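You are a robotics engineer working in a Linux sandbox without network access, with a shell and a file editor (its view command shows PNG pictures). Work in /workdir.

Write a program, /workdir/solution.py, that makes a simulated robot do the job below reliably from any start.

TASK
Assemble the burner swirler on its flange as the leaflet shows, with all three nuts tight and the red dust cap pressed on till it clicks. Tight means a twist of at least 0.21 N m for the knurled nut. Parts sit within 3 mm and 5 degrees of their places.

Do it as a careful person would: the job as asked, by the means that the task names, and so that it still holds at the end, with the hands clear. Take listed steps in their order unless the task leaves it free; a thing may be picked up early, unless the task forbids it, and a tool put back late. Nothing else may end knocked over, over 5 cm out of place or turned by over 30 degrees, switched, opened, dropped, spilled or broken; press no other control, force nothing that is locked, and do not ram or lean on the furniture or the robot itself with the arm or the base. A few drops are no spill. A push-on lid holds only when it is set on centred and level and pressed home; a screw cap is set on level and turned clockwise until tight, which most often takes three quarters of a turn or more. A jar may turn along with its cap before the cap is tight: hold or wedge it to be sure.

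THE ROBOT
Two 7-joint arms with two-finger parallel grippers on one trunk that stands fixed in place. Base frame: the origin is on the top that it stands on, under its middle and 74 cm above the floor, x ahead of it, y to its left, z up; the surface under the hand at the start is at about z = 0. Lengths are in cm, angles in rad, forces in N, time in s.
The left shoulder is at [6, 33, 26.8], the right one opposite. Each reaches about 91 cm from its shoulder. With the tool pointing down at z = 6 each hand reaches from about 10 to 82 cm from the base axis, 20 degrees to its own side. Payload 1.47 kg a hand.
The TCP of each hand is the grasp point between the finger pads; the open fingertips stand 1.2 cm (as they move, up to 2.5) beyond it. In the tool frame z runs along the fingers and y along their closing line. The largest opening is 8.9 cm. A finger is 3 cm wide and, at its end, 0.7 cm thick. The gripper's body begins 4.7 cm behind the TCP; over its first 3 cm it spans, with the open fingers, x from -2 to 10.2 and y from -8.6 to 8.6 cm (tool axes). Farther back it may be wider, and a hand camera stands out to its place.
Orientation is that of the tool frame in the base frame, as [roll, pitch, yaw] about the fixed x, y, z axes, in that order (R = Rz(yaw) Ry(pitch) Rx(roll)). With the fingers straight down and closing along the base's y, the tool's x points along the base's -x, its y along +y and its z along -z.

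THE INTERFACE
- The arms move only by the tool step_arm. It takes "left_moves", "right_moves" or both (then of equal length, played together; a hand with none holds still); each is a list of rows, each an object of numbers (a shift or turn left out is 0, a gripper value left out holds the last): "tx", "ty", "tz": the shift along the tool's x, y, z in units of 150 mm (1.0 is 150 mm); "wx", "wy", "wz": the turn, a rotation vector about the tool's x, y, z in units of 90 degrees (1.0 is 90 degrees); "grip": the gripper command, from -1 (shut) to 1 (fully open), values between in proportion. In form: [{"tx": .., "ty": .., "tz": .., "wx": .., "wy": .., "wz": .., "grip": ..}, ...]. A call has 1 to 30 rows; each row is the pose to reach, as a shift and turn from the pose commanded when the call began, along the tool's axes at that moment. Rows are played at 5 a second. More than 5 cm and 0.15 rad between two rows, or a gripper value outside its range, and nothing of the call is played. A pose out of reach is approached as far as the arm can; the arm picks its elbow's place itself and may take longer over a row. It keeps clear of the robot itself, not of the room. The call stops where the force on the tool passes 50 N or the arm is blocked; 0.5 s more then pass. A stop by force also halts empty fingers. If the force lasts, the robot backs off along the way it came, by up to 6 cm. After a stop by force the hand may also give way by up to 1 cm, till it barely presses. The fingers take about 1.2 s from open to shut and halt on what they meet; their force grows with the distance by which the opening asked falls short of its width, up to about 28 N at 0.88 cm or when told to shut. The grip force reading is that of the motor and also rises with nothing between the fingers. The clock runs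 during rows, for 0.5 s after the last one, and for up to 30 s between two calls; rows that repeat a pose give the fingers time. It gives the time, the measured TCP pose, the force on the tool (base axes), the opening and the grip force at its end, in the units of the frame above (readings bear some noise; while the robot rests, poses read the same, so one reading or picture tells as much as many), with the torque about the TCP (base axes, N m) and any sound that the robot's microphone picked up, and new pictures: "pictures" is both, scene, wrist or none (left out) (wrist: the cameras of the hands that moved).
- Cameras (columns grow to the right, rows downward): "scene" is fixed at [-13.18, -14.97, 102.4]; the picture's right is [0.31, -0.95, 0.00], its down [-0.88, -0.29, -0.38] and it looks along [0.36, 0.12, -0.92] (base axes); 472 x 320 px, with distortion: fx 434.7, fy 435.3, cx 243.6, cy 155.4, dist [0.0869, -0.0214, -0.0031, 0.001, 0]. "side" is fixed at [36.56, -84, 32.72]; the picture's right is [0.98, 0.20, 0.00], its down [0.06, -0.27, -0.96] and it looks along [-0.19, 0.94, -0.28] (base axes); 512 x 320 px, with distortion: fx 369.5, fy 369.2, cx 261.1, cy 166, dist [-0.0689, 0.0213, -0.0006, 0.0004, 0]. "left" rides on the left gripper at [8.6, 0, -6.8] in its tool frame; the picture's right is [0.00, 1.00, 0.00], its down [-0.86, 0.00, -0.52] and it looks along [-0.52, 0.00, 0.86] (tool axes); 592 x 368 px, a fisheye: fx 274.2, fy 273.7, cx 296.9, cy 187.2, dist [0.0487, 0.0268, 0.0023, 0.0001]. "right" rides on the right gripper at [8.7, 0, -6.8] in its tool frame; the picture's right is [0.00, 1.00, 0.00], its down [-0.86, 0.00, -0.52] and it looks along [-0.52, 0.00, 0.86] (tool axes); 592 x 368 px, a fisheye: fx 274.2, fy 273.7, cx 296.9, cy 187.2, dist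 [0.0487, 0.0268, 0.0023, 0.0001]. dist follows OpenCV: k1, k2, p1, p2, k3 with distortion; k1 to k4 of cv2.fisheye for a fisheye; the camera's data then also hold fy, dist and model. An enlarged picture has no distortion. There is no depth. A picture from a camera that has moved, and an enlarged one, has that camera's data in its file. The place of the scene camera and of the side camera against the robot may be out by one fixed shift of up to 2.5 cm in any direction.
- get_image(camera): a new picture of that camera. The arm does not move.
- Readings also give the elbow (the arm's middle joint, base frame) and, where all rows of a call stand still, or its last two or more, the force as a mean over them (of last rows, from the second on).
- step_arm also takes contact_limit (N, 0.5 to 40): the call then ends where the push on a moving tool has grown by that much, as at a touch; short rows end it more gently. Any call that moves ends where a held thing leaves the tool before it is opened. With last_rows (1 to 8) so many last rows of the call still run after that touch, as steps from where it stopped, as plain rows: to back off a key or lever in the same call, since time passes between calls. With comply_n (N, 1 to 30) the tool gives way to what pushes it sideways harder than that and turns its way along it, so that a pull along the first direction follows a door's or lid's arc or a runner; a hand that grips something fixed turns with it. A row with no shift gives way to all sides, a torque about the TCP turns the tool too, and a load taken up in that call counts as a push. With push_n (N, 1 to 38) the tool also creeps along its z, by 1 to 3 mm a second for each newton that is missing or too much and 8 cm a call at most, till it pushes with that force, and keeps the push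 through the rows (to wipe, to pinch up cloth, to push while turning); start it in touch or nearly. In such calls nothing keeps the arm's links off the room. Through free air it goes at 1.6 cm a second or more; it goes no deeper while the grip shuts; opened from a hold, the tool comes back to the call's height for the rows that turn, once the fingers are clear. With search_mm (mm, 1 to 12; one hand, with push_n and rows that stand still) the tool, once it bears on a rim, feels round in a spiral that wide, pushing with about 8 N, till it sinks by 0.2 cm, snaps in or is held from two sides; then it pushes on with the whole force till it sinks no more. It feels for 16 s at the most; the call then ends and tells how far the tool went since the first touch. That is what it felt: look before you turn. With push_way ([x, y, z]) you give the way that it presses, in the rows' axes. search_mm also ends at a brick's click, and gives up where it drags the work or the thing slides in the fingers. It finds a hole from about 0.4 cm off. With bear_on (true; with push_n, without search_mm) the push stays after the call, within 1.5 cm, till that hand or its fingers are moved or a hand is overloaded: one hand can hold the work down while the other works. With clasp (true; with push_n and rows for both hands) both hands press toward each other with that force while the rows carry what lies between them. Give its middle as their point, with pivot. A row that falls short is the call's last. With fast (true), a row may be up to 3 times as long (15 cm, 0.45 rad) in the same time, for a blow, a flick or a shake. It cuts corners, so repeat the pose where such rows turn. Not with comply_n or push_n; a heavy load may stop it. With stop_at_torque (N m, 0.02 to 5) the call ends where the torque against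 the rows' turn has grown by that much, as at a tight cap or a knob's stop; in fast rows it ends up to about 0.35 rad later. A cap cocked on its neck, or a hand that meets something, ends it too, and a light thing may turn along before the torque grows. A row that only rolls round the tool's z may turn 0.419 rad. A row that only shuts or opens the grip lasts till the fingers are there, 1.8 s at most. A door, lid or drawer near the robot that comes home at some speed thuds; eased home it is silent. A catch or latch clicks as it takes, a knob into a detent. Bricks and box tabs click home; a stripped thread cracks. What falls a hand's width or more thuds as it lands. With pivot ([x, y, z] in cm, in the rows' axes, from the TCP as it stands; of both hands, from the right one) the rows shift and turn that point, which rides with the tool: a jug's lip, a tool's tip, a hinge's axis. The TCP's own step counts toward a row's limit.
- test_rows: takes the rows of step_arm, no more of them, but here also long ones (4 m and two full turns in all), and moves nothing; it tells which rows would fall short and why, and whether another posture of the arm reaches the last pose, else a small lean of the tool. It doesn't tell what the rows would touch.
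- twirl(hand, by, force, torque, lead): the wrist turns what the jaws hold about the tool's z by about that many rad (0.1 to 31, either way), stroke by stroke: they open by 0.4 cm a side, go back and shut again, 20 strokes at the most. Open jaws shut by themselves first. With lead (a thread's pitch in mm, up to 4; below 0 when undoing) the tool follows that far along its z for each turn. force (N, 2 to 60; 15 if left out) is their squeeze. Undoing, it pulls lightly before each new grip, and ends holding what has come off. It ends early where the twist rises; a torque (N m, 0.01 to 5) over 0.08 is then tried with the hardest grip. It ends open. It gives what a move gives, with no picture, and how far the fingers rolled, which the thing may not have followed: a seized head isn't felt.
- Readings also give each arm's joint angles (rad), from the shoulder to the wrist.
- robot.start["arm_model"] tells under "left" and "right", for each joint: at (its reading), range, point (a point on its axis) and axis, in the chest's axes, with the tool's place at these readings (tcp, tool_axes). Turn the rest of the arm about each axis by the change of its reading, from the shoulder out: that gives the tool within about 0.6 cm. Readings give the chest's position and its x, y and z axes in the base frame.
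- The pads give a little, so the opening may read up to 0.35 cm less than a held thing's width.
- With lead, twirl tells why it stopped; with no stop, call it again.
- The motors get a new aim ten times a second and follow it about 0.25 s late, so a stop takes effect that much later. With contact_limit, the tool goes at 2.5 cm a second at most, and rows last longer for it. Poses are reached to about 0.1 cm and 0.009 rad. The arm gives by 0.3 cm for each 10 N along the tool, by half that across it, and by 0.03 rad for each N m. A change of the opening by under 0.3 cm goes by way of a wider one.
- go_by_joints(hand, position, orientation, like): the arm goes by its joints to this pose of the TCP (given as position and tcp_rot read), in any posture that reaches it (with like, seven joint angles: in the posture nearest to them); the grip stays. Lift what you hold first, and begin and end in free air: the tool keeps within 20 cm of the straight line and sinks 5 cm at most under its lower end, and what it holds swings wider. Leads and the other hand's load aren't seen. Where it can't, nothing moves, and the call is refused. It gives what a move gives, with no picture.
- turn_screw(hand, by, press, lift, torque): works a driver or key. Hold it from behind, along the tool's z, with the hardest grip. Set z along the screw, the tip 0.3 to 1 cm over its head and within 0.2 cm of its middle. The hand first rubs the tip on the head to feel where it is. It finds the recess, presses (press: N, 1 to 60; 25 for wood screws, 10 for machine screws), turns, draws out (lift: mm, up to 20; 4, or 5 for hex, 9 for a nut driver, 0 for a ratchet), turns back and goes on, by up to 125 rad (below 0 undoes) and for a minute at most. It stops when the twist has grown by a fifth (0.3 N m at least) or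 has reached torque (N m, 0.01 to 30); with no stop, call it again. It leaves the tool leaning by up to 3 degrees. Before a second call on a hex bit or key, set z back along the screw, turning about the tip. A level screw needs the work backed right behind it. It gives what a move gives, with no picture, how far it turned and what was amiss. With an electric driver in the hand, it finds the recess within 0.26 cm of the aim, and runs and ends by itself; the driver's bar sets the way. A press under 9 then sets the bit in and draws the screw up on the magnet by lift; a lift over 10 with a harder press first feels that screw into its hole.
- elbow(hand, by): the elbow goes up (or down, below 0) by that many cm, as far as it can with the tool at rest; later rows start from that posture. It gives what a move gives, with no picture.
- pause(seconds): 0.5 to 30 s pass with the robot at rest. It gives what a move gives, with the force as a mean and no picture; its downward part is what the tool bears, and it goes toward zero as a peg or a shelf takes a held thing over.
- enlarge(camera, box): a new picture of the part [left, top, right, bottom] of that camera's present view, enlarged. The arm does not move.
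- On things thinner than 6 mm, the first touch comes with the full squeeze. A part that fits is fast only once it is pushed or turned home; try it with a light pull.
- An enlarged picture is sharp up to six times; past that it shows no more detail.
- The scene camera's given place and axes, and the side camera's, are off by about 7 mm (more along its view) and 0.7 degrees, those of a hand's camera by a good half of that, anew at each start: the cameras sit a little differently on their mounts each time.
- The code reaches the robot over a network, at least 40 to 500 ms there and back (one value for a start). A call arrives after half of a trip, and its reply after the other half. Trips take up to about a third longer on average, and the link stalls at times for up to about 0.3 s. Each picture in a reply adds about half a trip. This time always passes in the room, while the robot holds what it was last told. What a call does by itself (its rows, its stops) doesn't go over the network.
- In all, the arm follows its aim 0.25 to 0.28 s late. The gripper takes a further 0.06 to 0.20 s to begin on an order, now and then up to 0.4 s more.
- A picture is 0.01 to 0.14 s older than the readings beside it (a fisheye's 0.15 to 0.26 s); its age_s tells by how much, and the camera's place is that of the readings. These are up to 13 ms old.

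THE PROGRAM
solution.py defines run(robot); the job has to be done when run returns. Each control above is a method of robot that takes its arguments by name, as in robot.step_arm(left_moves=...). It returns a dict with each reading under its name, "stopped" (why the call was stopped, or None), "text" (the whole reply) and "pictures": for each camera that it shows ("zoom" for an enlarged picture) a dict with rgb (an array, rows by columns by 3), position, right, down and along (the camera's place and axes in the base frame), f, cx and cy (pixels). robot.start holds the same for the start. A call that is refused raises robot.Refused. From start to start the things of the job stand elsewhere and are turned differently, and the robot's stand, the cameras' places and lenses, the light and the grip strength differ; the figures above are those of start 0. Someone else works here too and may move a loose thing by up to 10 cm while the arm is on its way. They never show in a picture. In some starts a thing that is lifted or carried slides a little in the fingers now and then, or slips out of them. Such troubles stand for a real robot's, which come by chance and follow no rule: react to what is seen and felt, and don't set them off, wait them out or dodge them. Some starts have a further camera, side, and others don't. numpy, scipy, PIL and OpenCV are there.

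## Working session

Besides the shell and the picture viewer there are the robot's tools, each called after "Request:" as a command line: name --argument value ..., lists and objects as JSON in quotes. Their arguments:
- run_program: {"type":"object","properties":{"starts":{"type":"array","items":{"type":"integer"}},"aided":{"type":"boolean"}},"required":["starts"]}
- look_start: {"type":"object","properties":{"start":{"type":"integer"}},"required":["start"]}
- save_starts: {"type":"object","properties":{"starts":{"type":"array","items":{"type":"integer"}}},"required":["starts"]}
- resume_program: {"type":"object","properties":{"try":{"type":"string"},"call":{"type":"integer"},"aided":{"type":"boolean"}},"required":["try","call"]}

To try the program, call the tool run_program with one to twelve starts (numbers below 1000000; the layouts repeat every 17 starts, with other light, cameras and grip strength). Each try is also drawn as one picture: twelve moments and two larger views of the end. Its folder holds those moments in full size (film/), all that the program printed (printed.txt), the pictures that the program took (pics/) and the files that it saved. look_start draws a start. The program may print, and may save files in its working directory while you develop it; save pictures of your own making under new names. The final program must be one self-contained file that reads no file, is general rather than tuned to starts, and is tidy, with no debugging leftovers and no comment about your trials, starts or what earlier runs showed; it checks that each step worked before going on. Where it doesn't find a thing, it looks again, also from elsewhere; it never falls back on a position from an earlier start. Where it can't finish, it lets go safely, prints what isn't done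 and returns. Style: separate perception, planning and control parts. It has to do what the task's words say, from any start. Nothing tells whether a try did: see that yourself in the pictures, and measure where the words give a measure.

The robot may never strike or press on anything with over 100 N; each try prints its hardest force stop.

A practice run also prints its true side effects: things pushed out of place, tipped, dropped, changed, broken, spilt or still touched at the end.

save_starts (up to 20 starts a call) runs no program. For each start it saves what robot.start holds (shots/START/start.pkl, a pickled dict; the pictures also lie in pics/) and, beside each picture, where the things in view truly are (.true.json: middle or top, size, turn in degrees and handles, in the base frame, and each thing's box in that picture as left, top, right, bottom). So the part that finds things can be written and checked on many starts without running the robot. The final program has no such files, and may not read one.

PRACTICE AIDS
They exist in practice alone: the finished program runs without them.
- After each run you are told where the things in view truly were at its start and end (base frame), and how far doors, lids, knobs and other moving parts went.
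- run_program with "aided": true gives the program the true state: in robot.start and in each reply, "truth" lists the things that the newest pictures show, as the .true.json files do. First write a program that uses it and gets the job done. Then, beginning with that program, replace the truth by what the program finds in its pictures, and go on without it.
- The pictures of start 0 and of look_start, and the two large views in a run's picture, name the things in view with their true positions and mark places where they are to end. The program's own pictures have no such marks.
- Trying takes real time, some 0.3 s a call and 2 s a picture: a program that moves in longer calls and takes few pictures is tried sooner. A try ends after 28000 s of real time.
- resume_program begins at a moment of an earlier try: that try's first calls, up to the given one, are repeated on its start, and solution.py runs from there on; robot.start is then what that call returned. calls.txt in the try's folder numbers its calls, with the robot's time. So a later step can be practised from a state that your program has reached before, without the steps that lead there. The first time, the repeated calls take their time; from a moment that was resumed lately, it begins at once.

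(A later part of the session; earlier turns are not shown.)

```bash
cd /workdir; ls; wc -l src/*.py; for d in runs/031_*; do echo "== $d"; cat $d/probe.txt 2>/dev/null | cut -c1-400; done
```

```text
dev
layouts.txt
pics
runs
shots
solution.py
src
start0
tmp
   145 src/00_head.py
   420 src/10_models.py
   240 src/20_perception.py
   190 src/25_survey.py
   146 src/27_loose.py
   223 src/30_planning.py
   121 src/35_grasps.py
   148 src/37_regrasps.py
   233 src/40_control.py
   167 src/50_survey_moves.py
   246 src/60_skills.py
   125 src/70_job.py
  2404 total
== runs/031_start38
nut 1 y 149 bias-3 -16:6 -14:9 -11:7 -9:8 -6:10 -4:18 -1:22 1:23 2:32 4:28 5:31 5:29 6:21 6:21 6:18 6:11 6:5 6:14 | S-9 S-7 S-7 S8 S-6 S-5 S-8
== runs/031_start40
nut 1 y 242 bias4 -27:4 -24:-2 -22:3 -19:3 -17:4 -14:-4 -12:-3 -9:-1 -7:3 -4:1 -1:5 1:5 4:6 5:11 7:11 9:8 9:9 10:9 | -23 -23 -25 -25 -26 -27 -28
nut 2 y 7 S15 -17 S18 | 19 21 21 | -21 -22 -21
== runs/031_start43
nut 1 y 154 bias-2 -17:6 -14:10 -11:9 -9:10 -7:5 -4:8 -2:12 0:15 1:25 2:19 3:29 3:18 3:19 3:12 3:14 3:6 3:11 3:9 | S4 -4 -7 -7 S7 S-6 -5
nut 2 y 227 S1 S16 S16 | 18 18 19 | -19 -20 -20
== runs/031_start46
nut 1 y 46 bias2 -26:-2 -23:0 -20:1 -18:5 -15:7 -13:5 -10:7 -7:7 -5:12 -2:16 0:18 2:22 4:18 4:11 5:20 5:16 5:12 5:6 | S7 -8 -8 -9 -9 -9 -10
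nut 2 y 110 S-13 S-17 S-11 | 6 9 10 | -10 -10 -10
== runs/031_start47
nut 1 y 260 bias-2 -26:3 -24:6 -21:5 -19:2 -16:1 -14:2 -12:1 -9:4 -7:3 -4:3 -1:6 1:8 4:7 4:9 6:8 8:8 9:8 11:11 | -23 -23 -24 -25 -26 -27 -27
nut 2 y 228 -1 S1 -1 | 1 1 1 | -2 -2 -1
nut 3 y 254 -5 -7 -8 | 11 12 11 | -12 -12 -12
== runs/031_start48
nut 1 y 23 bias1 -27:6 -24:6 -22:5 -19:6 -16:9 -14:4 -11:13 -9:13 -6:13 -3:7 -3:10 -3:11 -3:7 -3:12 -2:17 -1:14 1:26 3:24 | S6 S-9 S-11 S7 S-10 S-10 S-11
nut 2 y -88 S11 -12 S-5 | 14 15 17 | -17 -18 S18
== runs/031_start49
nut 1 y -67 bias4 -26:4 -23:-3 -20:9 -18:3 -15:5 -13:3 -10:6 -8:8 -5:9 -3:13 0:11 2:16 4:11 4:7 4:13 4:18 5:11 5:21 | S-3 S-5 S-7 S-7 S11 S-2 S-7
nut 2 y 48 S-15 S-1 S-13 | 2 4 5 | -5 -5 -5
== runs/031_start51
nut 1 y 34 bias-1 -26:-3 -24:6 -21:3 -19:2 -16:4 -13:3 -11:-1 -8:3 -6:5 -4:6 -1:4 2:7 4:8 7:9 8:6 8:3 8:13 9:12 | S1 S7 S19 S21 S8 -20 S1
nut 2 y 14 S-10 S7 S8 | 9 10 11 | -11 -11 -12
== runs/031_start53
nut 1 y -162 bias1 -24:0 -21:7 -18:1 -16:9 -13:13 -11:8 -8:12 -6:19 -3:10 -1:25 1:25 2:30 3:28 3:22 3:24 3:12 3:19 4:18 | S-12 S-13 S-12 S-14 S5 S-10 S5
nut 2 y -269 S-12 S2 S3 | 7 7 8 | S8 S8 -9
== runs/031_start54
== runs/031_start58
nut 1 y -34 bias0 -26:5 -23:1 -21:2 -18:6 -16:9 -13:4 -11:0 -8:3 -6:4 -3:6 0:3 2:3 5:7 7:8 10:12 13:9 15:9 16:15 | -23 -24 -25 -26 -26 -27 -27
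nut 2 y 158 S23 -24 -24 | 27 27 28 | -28 -28 -29
== runs/031_start59
nut 1 y -72 bias2 -26:7 -23:4 -21:2 -18:7 -16:6 -13:5 -10:11 -8:11 -5:16 -4:11 -3:11 -3:12 -3:12 -2:12 -1:17 1:19 2:22 4:25 | S7 S-10 S-8 S-7 S-8 S-7 S-9
nut 2 y 174 S7 S-12 S-6 | 10 11 13 | -12 -12 -12
```

```bash
cd /workdir; cat dev/f_probe.py; cat src/60_skills.py
```

```text
_pt=pull_tight; _n=[0]
def _nut_yaw(h):
    r=h.rig.robot.get_image(camera=h.name); tr=list(r.get('truth',[])); F=[t['yaw'] for t in tr if 'flange' in t['name']]
    y=[t['yaw'] for t in tr if 'nut' in t['name'] and np.linalg.norm(np.array(t['centre'][:2])-h.aim[:2,3])<1]
    return int(y[0]-F[0]) if y and F else None
def pull_tight(h,middle,roll):
    y=_nut_yaw(h)
    if y is not None:
        _n[0]+=1; out=['nut %d y %d'%(_n[0],y)]; M=lambda:int(round(100*h.reading('moment')[2])); Y=lambda:(y-_nut_yaw(h)+180)%360-180
        if _n[0]==1:
            h.roll(-wrap(yaw_of(middle)-yaw_of(h.aim))); out.append('bias%d'%M()); h.grip(0); h.roll(-0.5,0.1)
            for i in range(18):
                h.roll(0.045); out.append('%d:%d'%(Y(),M()))
            h.grip(NUT.width+RELEASE); out.append('|')
            for i in range(7):
                s=stroke(h,middle,roll,min(2*roll,1.64),0.41,0.26); out.append('%s%d'%('S' if s else '-',Y()))
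        else:
            for i in range(3):
                s=stroke(h,middle,roll,min(2*roll,1.64),0.41,0.22); out.append('%s%d'%('S' if s else '-',Y()))
            out.append('|')
            for i in range(3):
                s=stroke(h,middle,roll,2*roll,0.41); out.append('%d'%Y())
            out.append('|')
            for i in range(3):
                s=stroke(h,middle,roll,min(2*roll,1.64),0.41,0.3); out.append('%s%d'%('S' if s else '-',Y()))
        open('probe.txt','a').write(' '.join(out)+'\n')
    return _pt(h,middle,roll)


# ======================================================================
# Control: taking, fitting, tightening and pressing
# ======================================================================

CLEAR = 0.5         # the share of a thing's edges that a picture must show
PITCH = 0.125       # of the studs' thread
NUT_RUN = 0.85      # how far a nut goes down from where it is set on
TIGHT = 0.23        # N m, with a margin for the reading's noise


def reach_of(kind):
    """The radius that a close picture of a part has to take in."""
    return np.linalg.norm(kind.shape.points[:, :2], axis=1).max() + 0.5


def sight(hand, spot, close, also=()):
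    """Corrects the pose of a spot's thing from a picture of all of it, or from a close one of the spot.

    also: further points that the picture is to show."""
    thing, kind = spot.thing, spot.thing.kind
    covered = hand.load and hand.load.kind is COVER
    local = close and kind in (FLANGE, RACK) and not covered
    frame = frame_round(spot.pose(), 4.3, 3.0) if local else frame_round(thing.T, reach_of(kind) + 0.7 * (not close), kind.height)
    view = hand.look(np.vstack([frame, *also]))
    if hand.load:
        sight_load(hand, view)
    reach = 0.35 if close else 1.0
    turn = 0.0 if local or not kind.period else 0.03 if covered else min(reach / kind.radius, 0.15)
    T, quality = locate(view, thing.shape(), thing.T, reach, turn, hand.screens(thing), spot.place[:3, 3] + 2 * UP if local else None)
    if quality < CLEAR:
        raise Missing(thing)
    thing.T = T


def sight_load(hand, view):
    """Corrects the pose of the held part, which may have slid, tipped or turned in the fingers."""
    load, kind = hand.load, hand.load.kind
    T, quality = locate_freely(view, kind.shape, view.tool @ load.T, (-2.2, 1.0), 0.05)
    if kind is COVER:
        T = T @ standing(0, 0, 0, wrap(yaw_of(locate(view, kind.shape, T, 0.3, 0.3)[0]) - yaw_of(T)))
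        T, quality = locate_freely(view, kind.shape, T, (-0.2, 0.25), 0.05)
    if quality < CLEAR:
        raise BadHold(f"the {kind.name} does not show clearly in the fingers")
    load.T = inverse(view.tool) @ T


def come_down(visit, opening):
    """Brings the open fingers round a part, with one look from over it and one from just above; returns whether they got there."""
    hand, spot, way = visit.hand, visit.spot, visit.way
    hand.grip(opening)
    hand.travel(visit.q)
    try:
        sight(hand, spot, close=False)
        if not hand.move(visit.tool(visit.rise - 4), 0.6, contact_limit=6):
            raise Missing(spot.thing)
        sight(hand, spot, close=True)
    except Missing:
        hand.shunned.append(visit.q)
        raise
    hand.centre(visit.tool(), 0.11, way)
    hand.lift(-hand.height_over(visit.tool(), way), 0.35, way, contact_limit=5)
    return hand.height_over(visit.tool(), way) < 0.3


def take(visit, kind):
    """Grips a part, sees how it lies in the fingers while it still stands, and lifts it."""
    hand, spot = visit.hand, visit.spot
    width = kind.width_along((visit.turn @ visit.grasp)[:3, 1])
    there = come_down(visit, width + kind.play)
    if there:
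        hand.grip(0)
    hand.rig.room.remove(spot)
    if not (there and hand.holds(width)):
        hand.shunned.append(visit.q)
        hand.grip(width + kind.play)
        hand.lift(visit.rise, 1.0, visit.way)
        raise Lost(kind, spot.pose())
    expected = inverse(hand.tool()) @ spot.pose()
    expected[1, 3] -= apply(expected, kind.height / 2 * UP)[1]
    view = hand.look(frame_round(hand.tool() @ expected, reach_of(kind), kind.height))
    T, quality = locate(view, kind.shape, view.tool @ expected, 0.25, 0.03 * bool(kind.period))
    hand.load = Thing(kind, inverse(view.tool) @ T if quality > CLEAR else expected)
    if not hand.lift(1.5, 0.5, visit.way, contact_limit=18):
        let_go(hand, visit.rise)
        raise Lost(kind, spot.pose())
    hand.lift(visit.rise - 1.5, way=visit.way)


def let_go(hand, rise):
    opening, hand.load = hand.load_width() + RELEASE, None
    hand.grip(opening)
    hand.lift(rise)


def set_down(hand):
    """Sets the held part on a free place of the table, as near to upright as may be; returns it as it was meant to rest."""
    kind = hand.load.kind
    for _ in range(4):
        visit = plan_set_down(hand, hand.load)
        hand.travel(visit.q)
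        with suppress(BadHold):
            sight_load(hand, hand.look(frame_round(hand.tool() @ hand.load.T, reach_of(kind) + 0.5, kind.height)))
        visit.grasp = inverse(hand.load.T)
        if shortfall(visit.tool(), hand.opening()) > 0.3:
            continue
        hand.move(visit.tool(2.0), 0.6, contact_limit=5)
        hand.lift(-hand.height_over(visit.tool()) - 1.0, 0.12, contact_limit=3)
        if hand.height_over(visit.tool()) < 1.7:
            let_go(hand, visit.rise)
            return visit.spot.thing
        hand.shunned.append(visit.q)
        hand.lift(visit.rise - hand.height_over(visit.tool()))
    raise Failed(f"the {kind.name} could not be set down")


def line_up(hand, visit, close):
    """Corrects a visit from one picture of the held part and its seat."""
    kind = hand.load.kind
    sight(hand, visit.spot, close, [frame_round(hand.tool() @ hand.load.T, reach_of(kind), kind.height)])
    visit.grasp = inverse(hand.load.T)


def push_home(hand, visit):
    """Lowers the held part onto its seat, feeling round for it where it catches; returns whether it got there."""
    def home():
        hand.settle()
        return hand.height_over(visit.tool()) < 0.18

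    hand.lift(-hand.height_over(visit.tool()) - 0.1, 0.2, contact_limit=5)
    for width in (2, 4):
        if home():
            return True
        hand.feel_in(width, 18 if hand.load.kind is CAP else 9)
    return home()


def put(hand, seats):
    """Fits the held part to one of seats, lets it go and checks it; returns that seat."""
    kind = hand.load.kind
    visit = plan_put(hand, hand.load, seats)
    if not visit:
        raise BadHold(f"the {hand.name} hand cannot bring the {kind.name} to its place")
    hand.travel(visit.q)
    line_up(hand, visit, close=False)
    for _ in range(4):
        hand.move(visit.tool(kind.entry + 0.6), 0.6, contact_limit=6)
        line_up(hand, visit, close=True)
        hand.centre(visit.tool(), 0.06)
        if push_home(hand, visit):
            break
        hand.lift(kind.entry + 0.6 - hand.height_over(visit.tool()), 0.3)
    else:
        hand.lift(visit.rise - kind.entry - 0.6)
        raise BadHold(f"the {kind.name} does not go into its place")
    let_go(hand, visit.rise)
    check_seated(hand.rig, visit.spot, kind, hand)
    return visit.spot


def check_seated(rig, spot, kind, hand=None):
    """Checks that a part stands at a spot of the flange; only then it counts as there. Returns how far a nut has run down.

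    hand: one that is over the spot, from which a single picture will do unless it leaves a doubt."""
    flange, expected, run = spot.thing, Thing(kind, spot.pose()), NUT_RUN * (kind is NUT)

    def in_place(thing):
        miss = thing.middle() - expected.middle()
        return np.hypot(*miss[:2]) < 0.3 and -0.55 - run < miss[2] < 0.35 and lean_of(thing.T) < 0.1

    flange.carries = [(held, at) for held, at in flange.carries if held is not kind or apart(at, spot.place) > 0.1]
    found = None
    if hand:
        view = hand.look(frame_round(raised(expected.T, -run), reach_of(kind) + 0.3, kind.height + run))
        T, quality = locate_freely(view, kind.shape, raised(expected.T, -run / 2), (-0.3 - run / 2, 1.25), 0.15, flange.solid())
        found = Thing(kind, T) if quality > CLEAR else None
    if not (found and in_place(found)):
        found = examine(rig, kind, expected.middle())
        if not found:
            raise Lost(kind, expected.T)
        if not in_place(found):
            raise Askew(found)
    sunk = np.clip(expected.middle()[2] - found.middle()[2], 0, run)
    flange.carries.append((kind, raised(spot.place, -sunk)))
    return sunk


def stroke(hand, middle, start, angle, step, torque=None):
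    """Grips a nut, start rad short of the pose middle, and turns it clockwise; returns whether it stood that torque."""
    hand.roll(-start - wrap(yaw_of(middle) - yaw_of(hand.aim)), sink=hand.aim[2, 3] - middle[2, 3])
    hand.centre(pose(middle[:3, 3], hand.aim[:3, :3]), 0.14)
    hand.grip(0)
    if not hand.holds(NUT.width):
        raise Failed("the nut is not between the fingers")
    limit = {"stop_at_torque": torque + max(0.0, -float(hand.reading("moment")[2]))} if torque else {}
    stopped = hand.roll(angle, step, 0.04 + PITCH * angle / (2 * PI), **limit)
    hand.grip(NUT.width + RELEASE)
    return "torque" in str(stopped)


def pull_tight(hand, middle, roll):
    """Brisk strokes, in which the pads ride over the knurl, tighten a nut; a slow one then tries the twist that it bears."""
    for _ in range(6):
        for _ in range(2):
            stroke(hand, middle, roll, min(2 * roll, 1.64), 0.41)
        if stroke(hand, middle, roll, 0.6, 0.025, TIGHT):
            return
    raise Failed("the nut does not bear the twist that is asked for")


def tighten(rig, spot):
    """Runs a nut down its stud, stroke by stroke, and tightens it."""
    visit, roll = plan_strokes(rig.hands, spot)
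    hand = visit.hand
    if not come_down(visit, NUT.width + RELEASE):
        raise Failed("the fingers do not get round the nut")
    hand.lift(0.1 - NUT_RUN, 0.3)
    middle = visit.tool(0.1 - NUT_RUN)
    if not any(stroke(hand, middle, roll, 2 * roll, 0.41, 0.12) for _ in range(int(1.5 * PI * NUT_RUN / PITCH / roll))):
        raise Failed("the nut turns without coming tight")
    pull_tight(hand, middle, roll)
    hand.roll(-wrap(yaw_of(middle) - yaw_of(hand.aim)))
    hand.lift(visit.rise)
    if check_seated(rig, spot, NUT, hand) < NUT_RUN / 2:
        raise Failed("the nut has not come down on the cover")


def press_cap(rig, spot):
    """Presses the cap home with the shut fingertips, harder each time till its click has been heard."""
    visit = plan_press(rig.hands, spot)
    hand = visit.hand
    hand.grip(0)
    hand.travel(visit.q)
    sight(hand, spot, close=False)
    for force in (25, 32, 39):
        hand.move(visit.tool(1.5), 0.6, contact_limit=6)
        hand.lift(-hand.height_over(visit.tool()) - 1.6, 0.1, contact_limit=force)
        hand.settle()
        hand.lift(1.5 - hand.height_over(visit.tool()))
        if rig.clicked:
            break
    hand.lift(visit.rise - 1.5)
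    check_seated(rig, spot, CAP, hand)
    if not rig.clicked:
        raise Failed("the dust cap has not clicked")
```

```bash
cd /workdir; cat dev/nutturn.py; python3 dev/nutturn.py 031 2>&1 | cut -c1-200 | tail -30; python3 dev/nutturn.py 030 2>&1 | cut -c1-200 | tail -30
```

```text
exec(open('/workdir/dev/lib.py').read())
run=int(sys.argv[1])
for f in sorted(glob.glob(f'/workdir/runs/{run:03d}_*/trace.pkl')):
    d=pickle.load(open(f,'rb')); s=f.split('start')[1].split('/')[0]; H={}
    for e in d['log']:
        F=[t for t in e['truth'] or [] if 'flange' in t['name']]
        for t in e['truth'] or []:
            if 'nut' in t['name'] and t['centre'][2]>6 and t['centre'][2]<7.4 and F and np.hypot(*(np.array(t['centre'])-F[0]['centre'])[:2])<8.3:
                k=round(np.degrees(np.arctan2(*(np.array(t['centre'])-F[0]['centre'])[1::-1]))/25)
                v=(t['centre'][2],round(t['yaw']-F[0]['yaw'],1))
                if not H.setdefault(k,[]) or H[k][-1]!=v: H[k].append(v)
    for k,h in H.items():
        a=[v for v in h if v[0]>7]; b=[v for v in h if v[0]<6.6]
        if a and b: print(s,k,'set on',a[-1],'then',[round((a[-1][1]-v[1]+180)%360-180,1) for v in b][:6])
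38 -6 set on (7.2, 161.0) then [22.0]
40 -7 set on (7.2, 237.0) then [24.0, 23.0]
40 3 set on (7.2, 9.0) then [24.0]
43 0 set on (7.2, 170.0) then [23.0]
43 5 set on (7.2, 231.0) then [24.0]
46 -5 set on (7.2, 60.0) then [25.0]
46 4 set on (7.2, 124.0) then [25.0]
47 3 set on (7.2, 254.0) then [26.0, 27.0, 28.0, 27.0]
47 -7 set on (7.2, 268.0) then [26.0]
48 0 set on (7.2, 35.0) then [21.0, 20.0]
48 5 set on (7.2, -77.0) then [30.0]
49 1 set on (7.2, -58.0) then [23.0]
49 5 set on (7.2, 68.0) then [26.0]
51 -3 set on (7.2, 35.0) then [22.0]
51 7 set on (7.2, 28.0) then [26.0]
53 -4 set on (7.2, -146.0) then [24.0, 23.0, 24.0, 23.0]
53 6 set on (7.2, -250.0) then [28.0]
58 -5 set on (7.2, -39.0) then [26.0]
58 5 set on (7.2, 152.0) then [25.0]
59 -3 set on (7.2, -60.0) then [21.0, 20.0]
59 2 set on (7.2, 186.0) then [25.0]
34 -3 set on (7.2, 12.0) then [20.0, 21.0, 20.0]
34 7 set on (7.2, -245.0) then [22.0]
35 3 set on (7.2, 6.0) then [24.0]
35 -2 set on (7.2, -23.0) then [23.0]
36 -4 set on (7.2, -123.0) then [25.0]
36 6 set on (7.2, -289.0) then [28.0]
39 -2 set on (7.2, -249.0) then [26.0]
39 7 set on (7.2, 23.0) then [24.0]
40 3 set on (7.2, 207.0) then [20.0, 19.0]
40 -2 set on (7.2, -26.0) then [24.0, 25.0]
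41 -5 set on (7.2, 249.0) then [21.0]
41 5 set on (7.2, 54.0) then [21.0]
42 -3 set on (7.2, -84.0) then [20.0]
42 2 set on (7.2, 118.0) then [22.0]
44 -4 set on (7.2, 22.0) then [21.0, 20.0]
44 6 set on (7.2, -79.0) then [23.0]
45 3 set on (7.2, 310.0) then [23.0]
45 -7 set on (7.2, -21.0) then [27.0]
47 3 set on (7.2, 230.0) then [21.0]
47 -7 set on (7.2, 270.0) then [25.0]
50 -2 set on (7.2, 232.0) then [25.0]
50 -6 set on (7.2, 12.0) then [24.0]
```

```bash
cd /workdir; cat src/40_control.py; cat src/70_job.py
```

```text
# ======================================================================
# Control: one hand's moves, readings and pictures
# ======================================================================

class Rig:
    """The robot, its newest readings, and its two hands."""

    def __init__(self, robot):
        self.robot, self.readings = robot, robot.start
        self.clicked = False    # whether a snap has been heard
        self.room = Room()
        self.hands = [Hand(self, name) for name in HANDS]
        self.feet = [Thing(POLE_FOOT, pose())] + [Thing(ARM_FOOT, standing(*h.arm.shoulder[:2])) for h in self.hands]

    def call(self, control, **arguments):
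        try:
            reply = getattr(self.robot, control)(**arguments)
        except self.robot.Refused as refusal:
            raise Refusal(f"{control} was refused: {refusal}") from None
        if "clock" in reply and "left_position" in reply:
            self.readings = reply
        self.clicked |= "snap" in str(reply.get("heard"))
        return reply


class Hand:
    def __init__(self, rig, name):
        start = rig.robot.start
        self.rig, self.name = rig, name
        self.arm = Arm(start["arm_model"][name], start["chest position"])
        self.aim = self.tool()          # the pose last commanded
        self.camera = Camera(start["pictures"][name], self.aim)
        self.load = None                # the Thing that it holds, with its pose in the tool's frame
        self.trail = []                 # the last postures that it travelled through
        self.shunned = []               # postures that have failed with the part at hand
        self.resting = False
        self.still = True

    def reading(self, name):
        return np.array(self.rig.readings[f"{self.name}_{name}"], float)

    def tool(self):
        return pose(self.reading("position"), Rotation.from_euler("xyz", self.reading("tcp_rot")).as_matrix())

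    def joints(self):
        return self.reading("joint angles")

    def opening(self):
        return float(self.reading("opening"))

    def holds(self, width):
        """Whether the fingers stand as far apart as a part is wide."""
        return -0.38 < self.opening() - width < 0.3

    def load_width(self):
        return self.load.kind.width_along(self.load.T[1, :3])

    def other(self):
        return next(hand for hand in self.rig.hands if hand is not self)

    def balls(self, q=None):
        return body_balls(self.arm, self.joints() if q is None else q, self.opening())

    def planner(self, opening=None, load=None, touched=(), alone=True):
        """alone: the other arm is taken to make way, which it does once the room is mapped."""
        room, other, load = self.rig.room, self.other(), load or self.load
        return Planner(self.arm, room, other.arm.core if alone and room.mapped() else other.balls(),
                       self.opening() if opening is None else opening, load and load.solid().corners(), touched, self.shunned)

    # ---- moves

    def travel(self, q):
        """Goes to the posture q, once the other arm has made way for it there and a little lower."""
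        there = self.balls(q)
        try:
            if self.rig.room.mapped():
                self.other().make_way(np.vstack([there, there - [0, 0, 8, 0], self.balls((q + self.joints()) / 2)]))
            self.resting = False
            self.follow_route(q)
        except NoWay:
            self.shunned.append(q)
            raise

    def make_way(self, needed):
        own = body_balls(self.arm, self.joints(), self.opening(), column=False)
        if self.resting and ball_gaps(own[None, :, :3], own[:, 3], needed)[0] > 6:
            return
        for rest in plan_rests(self.planner(alone=False), self.joints(), needed)[:12:4]:
            with suppress(NoWay):
                if np.abs(rest - self.joints()).max() > 0.1:
                    self.follow_route(rest)
                self.resting = True
                return
        raise NoWay(f"the {self.name} arm cannot make way")

    def follow_route(self, q):
        """Goes by the joints, round what is in the way, to the posture q."""
        planner, barred, here = self.planner(alone=False), set(), self.joints()
        for _ in range(5):
            try:
                for corner in planner.route(here, q, self.trail, barred):
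                    self.trail = self.trail[-7:] + [here]
                    for goal in planner.pieces(here, corner):
                        self.swing(goal)
                        here = goal
                return
            except Refusal:
                barred.add((tuple(here), tuple(corner)))
                if np.abs(self.joints() - here).max() > 0.05:
                    here = self.joints()
        raise NoWay(f"the {self.name} arm refuses that posture")

    def swing(self, q):
        """Goes straight, by the joints, to the posture q."""
        T = self.arm.tool(q)
        reply = self.rig.call("go_by_joints", hand=self.name, position=T[:3, 3].tolist(), like=q.tolist(),
                              orientation=Rotation.from_matrix(T[:3, :3]).as_euler("xyz").tolist())
        self.aim, self.still = self.tool() if reply["stopped"] else T, False
        self.check_load(reply)
        if reply["stopped"]:
            raise (Refusal if "robot's body" in reply["stopped"] else Failed)(f"the {self.name} arm was {reply['stopped']}")

    def visit(self, T):
        """Travels to a pose if it can be reached; returns whether it can."""
        option = self.planner().reach([T], self.joints())
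        if not option:
            return False
        try:
            self.travel(option.q)
        except NoWay:
            return False
        return True

    def rows(self, T, step, turn=0.14):
        way = inverse(self.aim) @ T
        shift, spin = way[:3, 3], Rotation.from_matrix(way[:3, :3]).as_rotvec()
        count = int(max(1, np.ceil(np.linalg.norm(shift) / step), np.ceil(np.linalg.norm(spin) / turn)))
        return [row(shift * i / count, spin * i / count) for i in range(1, count + 1)]

    def play(self, rows, **options):
        self.still = False
        reply = self.rig.call("step_arm", **{f"{self.name}_moves": rows}, **options)
        self.check_load(reply)
        return reply

    def check_load(self, reply):
        if self.load and ("left the tool" in str(reply["stopped"]) or self.opening() < self.load_width() - 0.38):
            load, self.load, self.aim = self.load, None, self.tool()
            raise Lost(load.kind, self.aim @ load.T)

    def move(self, T, step=3.0, **options):
        """Goes straight to T; returns whether it got there without a stop."""
        rows = self.rows(T, step)
        if len(rows) > 30:
            way = inverse(self.aim) @ T
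            half = self.aim @ twist(np.r_[way[:3, 3], Rotation.from_matrix(way[:3, :3]).as_rotvec()] / 2)
            return self.move(half, step, **options) and self.move(T, step, **options)
        stopped = self.play(rows, **options)["stopped"]
        here = self.tool()
        if stopped and "row's line" in stopped:
            way = unit(T[:3, 3] - self.aim[:3, 3])
            self.aim = pose(self.aim[:3, 3] + way * (way @ (here - self.aim)[:3, 3]), here[:3, :3])
        elif stopped or np.linalg.norm((here - T)[:3, 3]) > 0.7:
            self.aim = here
        else:
            self.aim = T
            return True
        return False

    def lift(self, height, step=3.0, way=UP, **options):
        """Goes straight up, or down for a height below 0."""
        return self.move(moved(self.aim, height * way), step, **options)

    def roll(self, angle, step=0.41, sink=0.0, **options):
        """Rolls the tool clockwise in rows of about step rad, going along its z by a little; returns the stop, if any."""
        count = int(max(1, np.ceil(abs(angle) / step - 1e-6), np.ceil(abs(sink) / 0.12)))
        shares = np.arange(1, count + 1) / count
        stopped = self.play([row((0, 0, sink * share), (0, 0, angle * share)) for share in shares], **options)["stopped"]
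        self.aim = self.tool() if stopped else self.aim @ standing(0, 0, sink, angle)
        return stopped

    def centre(self, T, tolerance, way=UP):
        """Works off what the tool is off the line that leads along way through T."""
        for _ in range(2):
            self.settle()
            miss = (T - self.tool())[:3, 3] + self.height_over(T, way) * way
            if np.linalg.norm(miss) < tolerance:
                break
            self.move(pose(self.aim[:3, 3] + (1 if np.linalg.norm(miss) > 0.2 else 0.7) * miss, T[:3, :3]), 1.0)

    def feel_in(self, width, force):
        """Feels round in a spiral of that width in mm till what it holds sinks, and then pushes it down."""
        self.play([row()] * 3, push_n=force, search_mm=width, push_way=(-self.aim[2, :3]).tolist())
        self.aim = self.tool()

    def height_over(self, T, way=UP):
        return (self.tool() - T)[:3, 3] @ way

    def grip(self, opening):
        self.play([{"grip": float(np.clip(opening / 4.45 - 1, -1, 1))}])

    def settle(self):
        if not self.still:
            self.rig.call("pause", seconds=0.5)
            self.still = True

    # ---- pictures

    def screens(self, thing):
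        """All that may hide a thing from the camera."""
        others = [other for other in self.rig.room.things + self.rig.feet if other is not thing and apart(other.T, thing.T) < 30]
        solids = sum((other.solid() for other in others), Shape())
        return solids + self.load.solid().at(self.tool()) if self.load and self.load is not thing else solids

    def look(self, points=None):
        """A view of all that the camera sees, or an enlarged one round points."""
        self.settle()
        lens, tool = self.camera.lens, self.tool()
        if points is None:
            picture = self.rig.call("get_image", camera=self.name)["pictures"][self.name]
        else:
            pixels = np.clip(lens.project(apply(inverse(tool @ self.camera.mount), points)), 0, lens.size)
            half = np.clip(np.ptp(pixels, axis=0).max() / 2 + 8, 50, lens.size.min() / 2)
            middle = np.clip((pixels.min(0) + pixels.max(0)) / 2, half, lens.size - half)
            box = [int(round(edge)) for edge in (*(middle - half), *(middle + half))]
            picture = self.rig.call("enlarge", camera=self.name, box=box)["pictures"]["zoom"]
        return View(picture, self.camera, tool, self.opening(), np.vstack([pole_balls(), self.balls(), self.other().balls()]))


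def row(shift=(0, 0, 0), spin=(0, 0, 0)):
    return dict(zip(("tx", "ty", "tz", "wx", "wy", "wz"), [*map(float, np.divide(shift, 15)), *map(float, np.divide(spin, PI / 2))]))


# ======================================================================
# The job
# ======================================================================

AWKWARD = 5.5   # the cost of a visit above which it pays to move the part to a better place first
TRIES = 14      # takings and looks again, for one part


def back_off(hand):
    """Takes a hand that is down among the parts straight up, clear of them."""
    if not hand.load and hand.opening() < 8 and hand.reading("finger_force") > 5:
        hand.grip(hand.opening() + RELEASE)
    if hand.aim[2, 3] < OVER_FLANGE + 3:
        hand.lift(min(OVER_FLANGE + 4 - hand.aim[2, 3], 7), 1.5)


def find_part(rig, kind, near):
    part = Thing(kind, near)
    search(rig, part)
    rig.room.things.append(part)


def stand_aside(hand):
    """Sets the held part down on the table and sees how it has come to rest."""
    laid = set_down(hand)
    found = examine(hand.rig, laid.kind, laid.middle())
    if not found:
        raise Lost(laid.kind, laid.T)
    hand.rig.room.things.append(found)


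def recover(rig, trouble):
    """Clears the way for another try, and brings what is known of the room up to date."""
    print(f"Trying again: {trouble}.")
    for hand in rig.hands:
        back_off(hand)
    if isinstance(trouble, Missing):
        find_again(rig, trouble.thing)
    elif isinstance(trouble, Lost):
        find_part(rig, trouble.kind, trouble.T)
    elif isinstance(trouble, Askew):
        rig.room.things.append(trouble.thing)
    elif isinstance(trouble, BadHold):
        stand_aside(next(hand for hand in rig.hands if hand.load))


def fetch(rig, kind, seats):
    """Takes a part as it is to be fitted or, where that cannot be, sets it upright in a better place."""
    if not rig.room.supplies(kind):
        find_part(rig, kind, seats[0].pose())
    for spots in rig.room.supplies(kind):
        direct = plan_transfer(rig.hands, kind, spots, seats)
        if not direct or direct.cost > AWKWARD:
            regrasp = next(filter(None, (plan_regrasp(rig.hands, kind, spot) for spot in spots)), None)
            if regrasp and (not direct or regrasp.cost < direct.cost - 2):
                rig.room.awkward.append(regrasp.spot.pose()[:3, 3])
                take(regrasp, kind)
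                return stand_aside(regrasp.hand)
        if direct:
            return take(direct, kind)
    for hand in rig.hands:
        hand.shunned = []
    raise Missing(rig.room.supplies(kind)[0][0].thing)


def fit_one(rig, kind, seats):
    """Fits one part to one of seats, and fastens it."""
    trouble, seat, rig.clicked, rig.room.awkward = None, None, False, []
    for hand in rig.hands:
        hand.shunned = []
    for _ in range(TRIES):
        try:
            if trouble:
                recover(rig, trouble)
                trouble = None
                if seat:
                    check_seated(rig, seat, kind)
            if not seat and not any(hand.load for hand in rig.hands):
                fetch(rig, kind, seats)
            for hand in rig.hands:
                if hand.load:
                    seat = put(hand, seats)
            if seat:
                if kind is NUT:
                    tighten(rig, seat)
                if kind is CAP:
                    press_cap(rig, seat)
                return
        except Failed as failure:
            trouble = failure
            if isinstance(trouble, (Lost, Askew)):
                seat = None
    raise Failed(f"a {kind.name} could not be fitted" + f" ({trouble})" * bool(trouble))


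def assemble(rig):
    for kind in STEPS:
        while seats := rig.room.free_seats(kind):
            fit_one(rig, kind, seats)


def clear_hands(rig):
    """Sets down what is still held, and takes both hands away from the work."""
    for hand in rig.hands:
        with suppress(Failed):
            back_off(hand)
            if hand.load:
                set_down(hand)
    for flange in rig.room.of_kind(FLANGE):
        for hand in rig.hands:
            with suppress(Failed):
                hand.make_way(np.array([[*flange.T[:3, 3] + z * UP, 12] for z in (5, 15)]))


def run(robot):
    rig = Rig(robot)
    try:
        survey(rig)
        assemble(rig)
    except Failed as trouble:
        left = [kind.name for kind in STEPS if rig.room.free_seats(kind) or not rig.room.of_kind(FLANGE)]
        print(f"Not done: {trouble}. Still to be fitted: {', '.join(left) or 'nothing'}.")
    clear_hands(rig)
```

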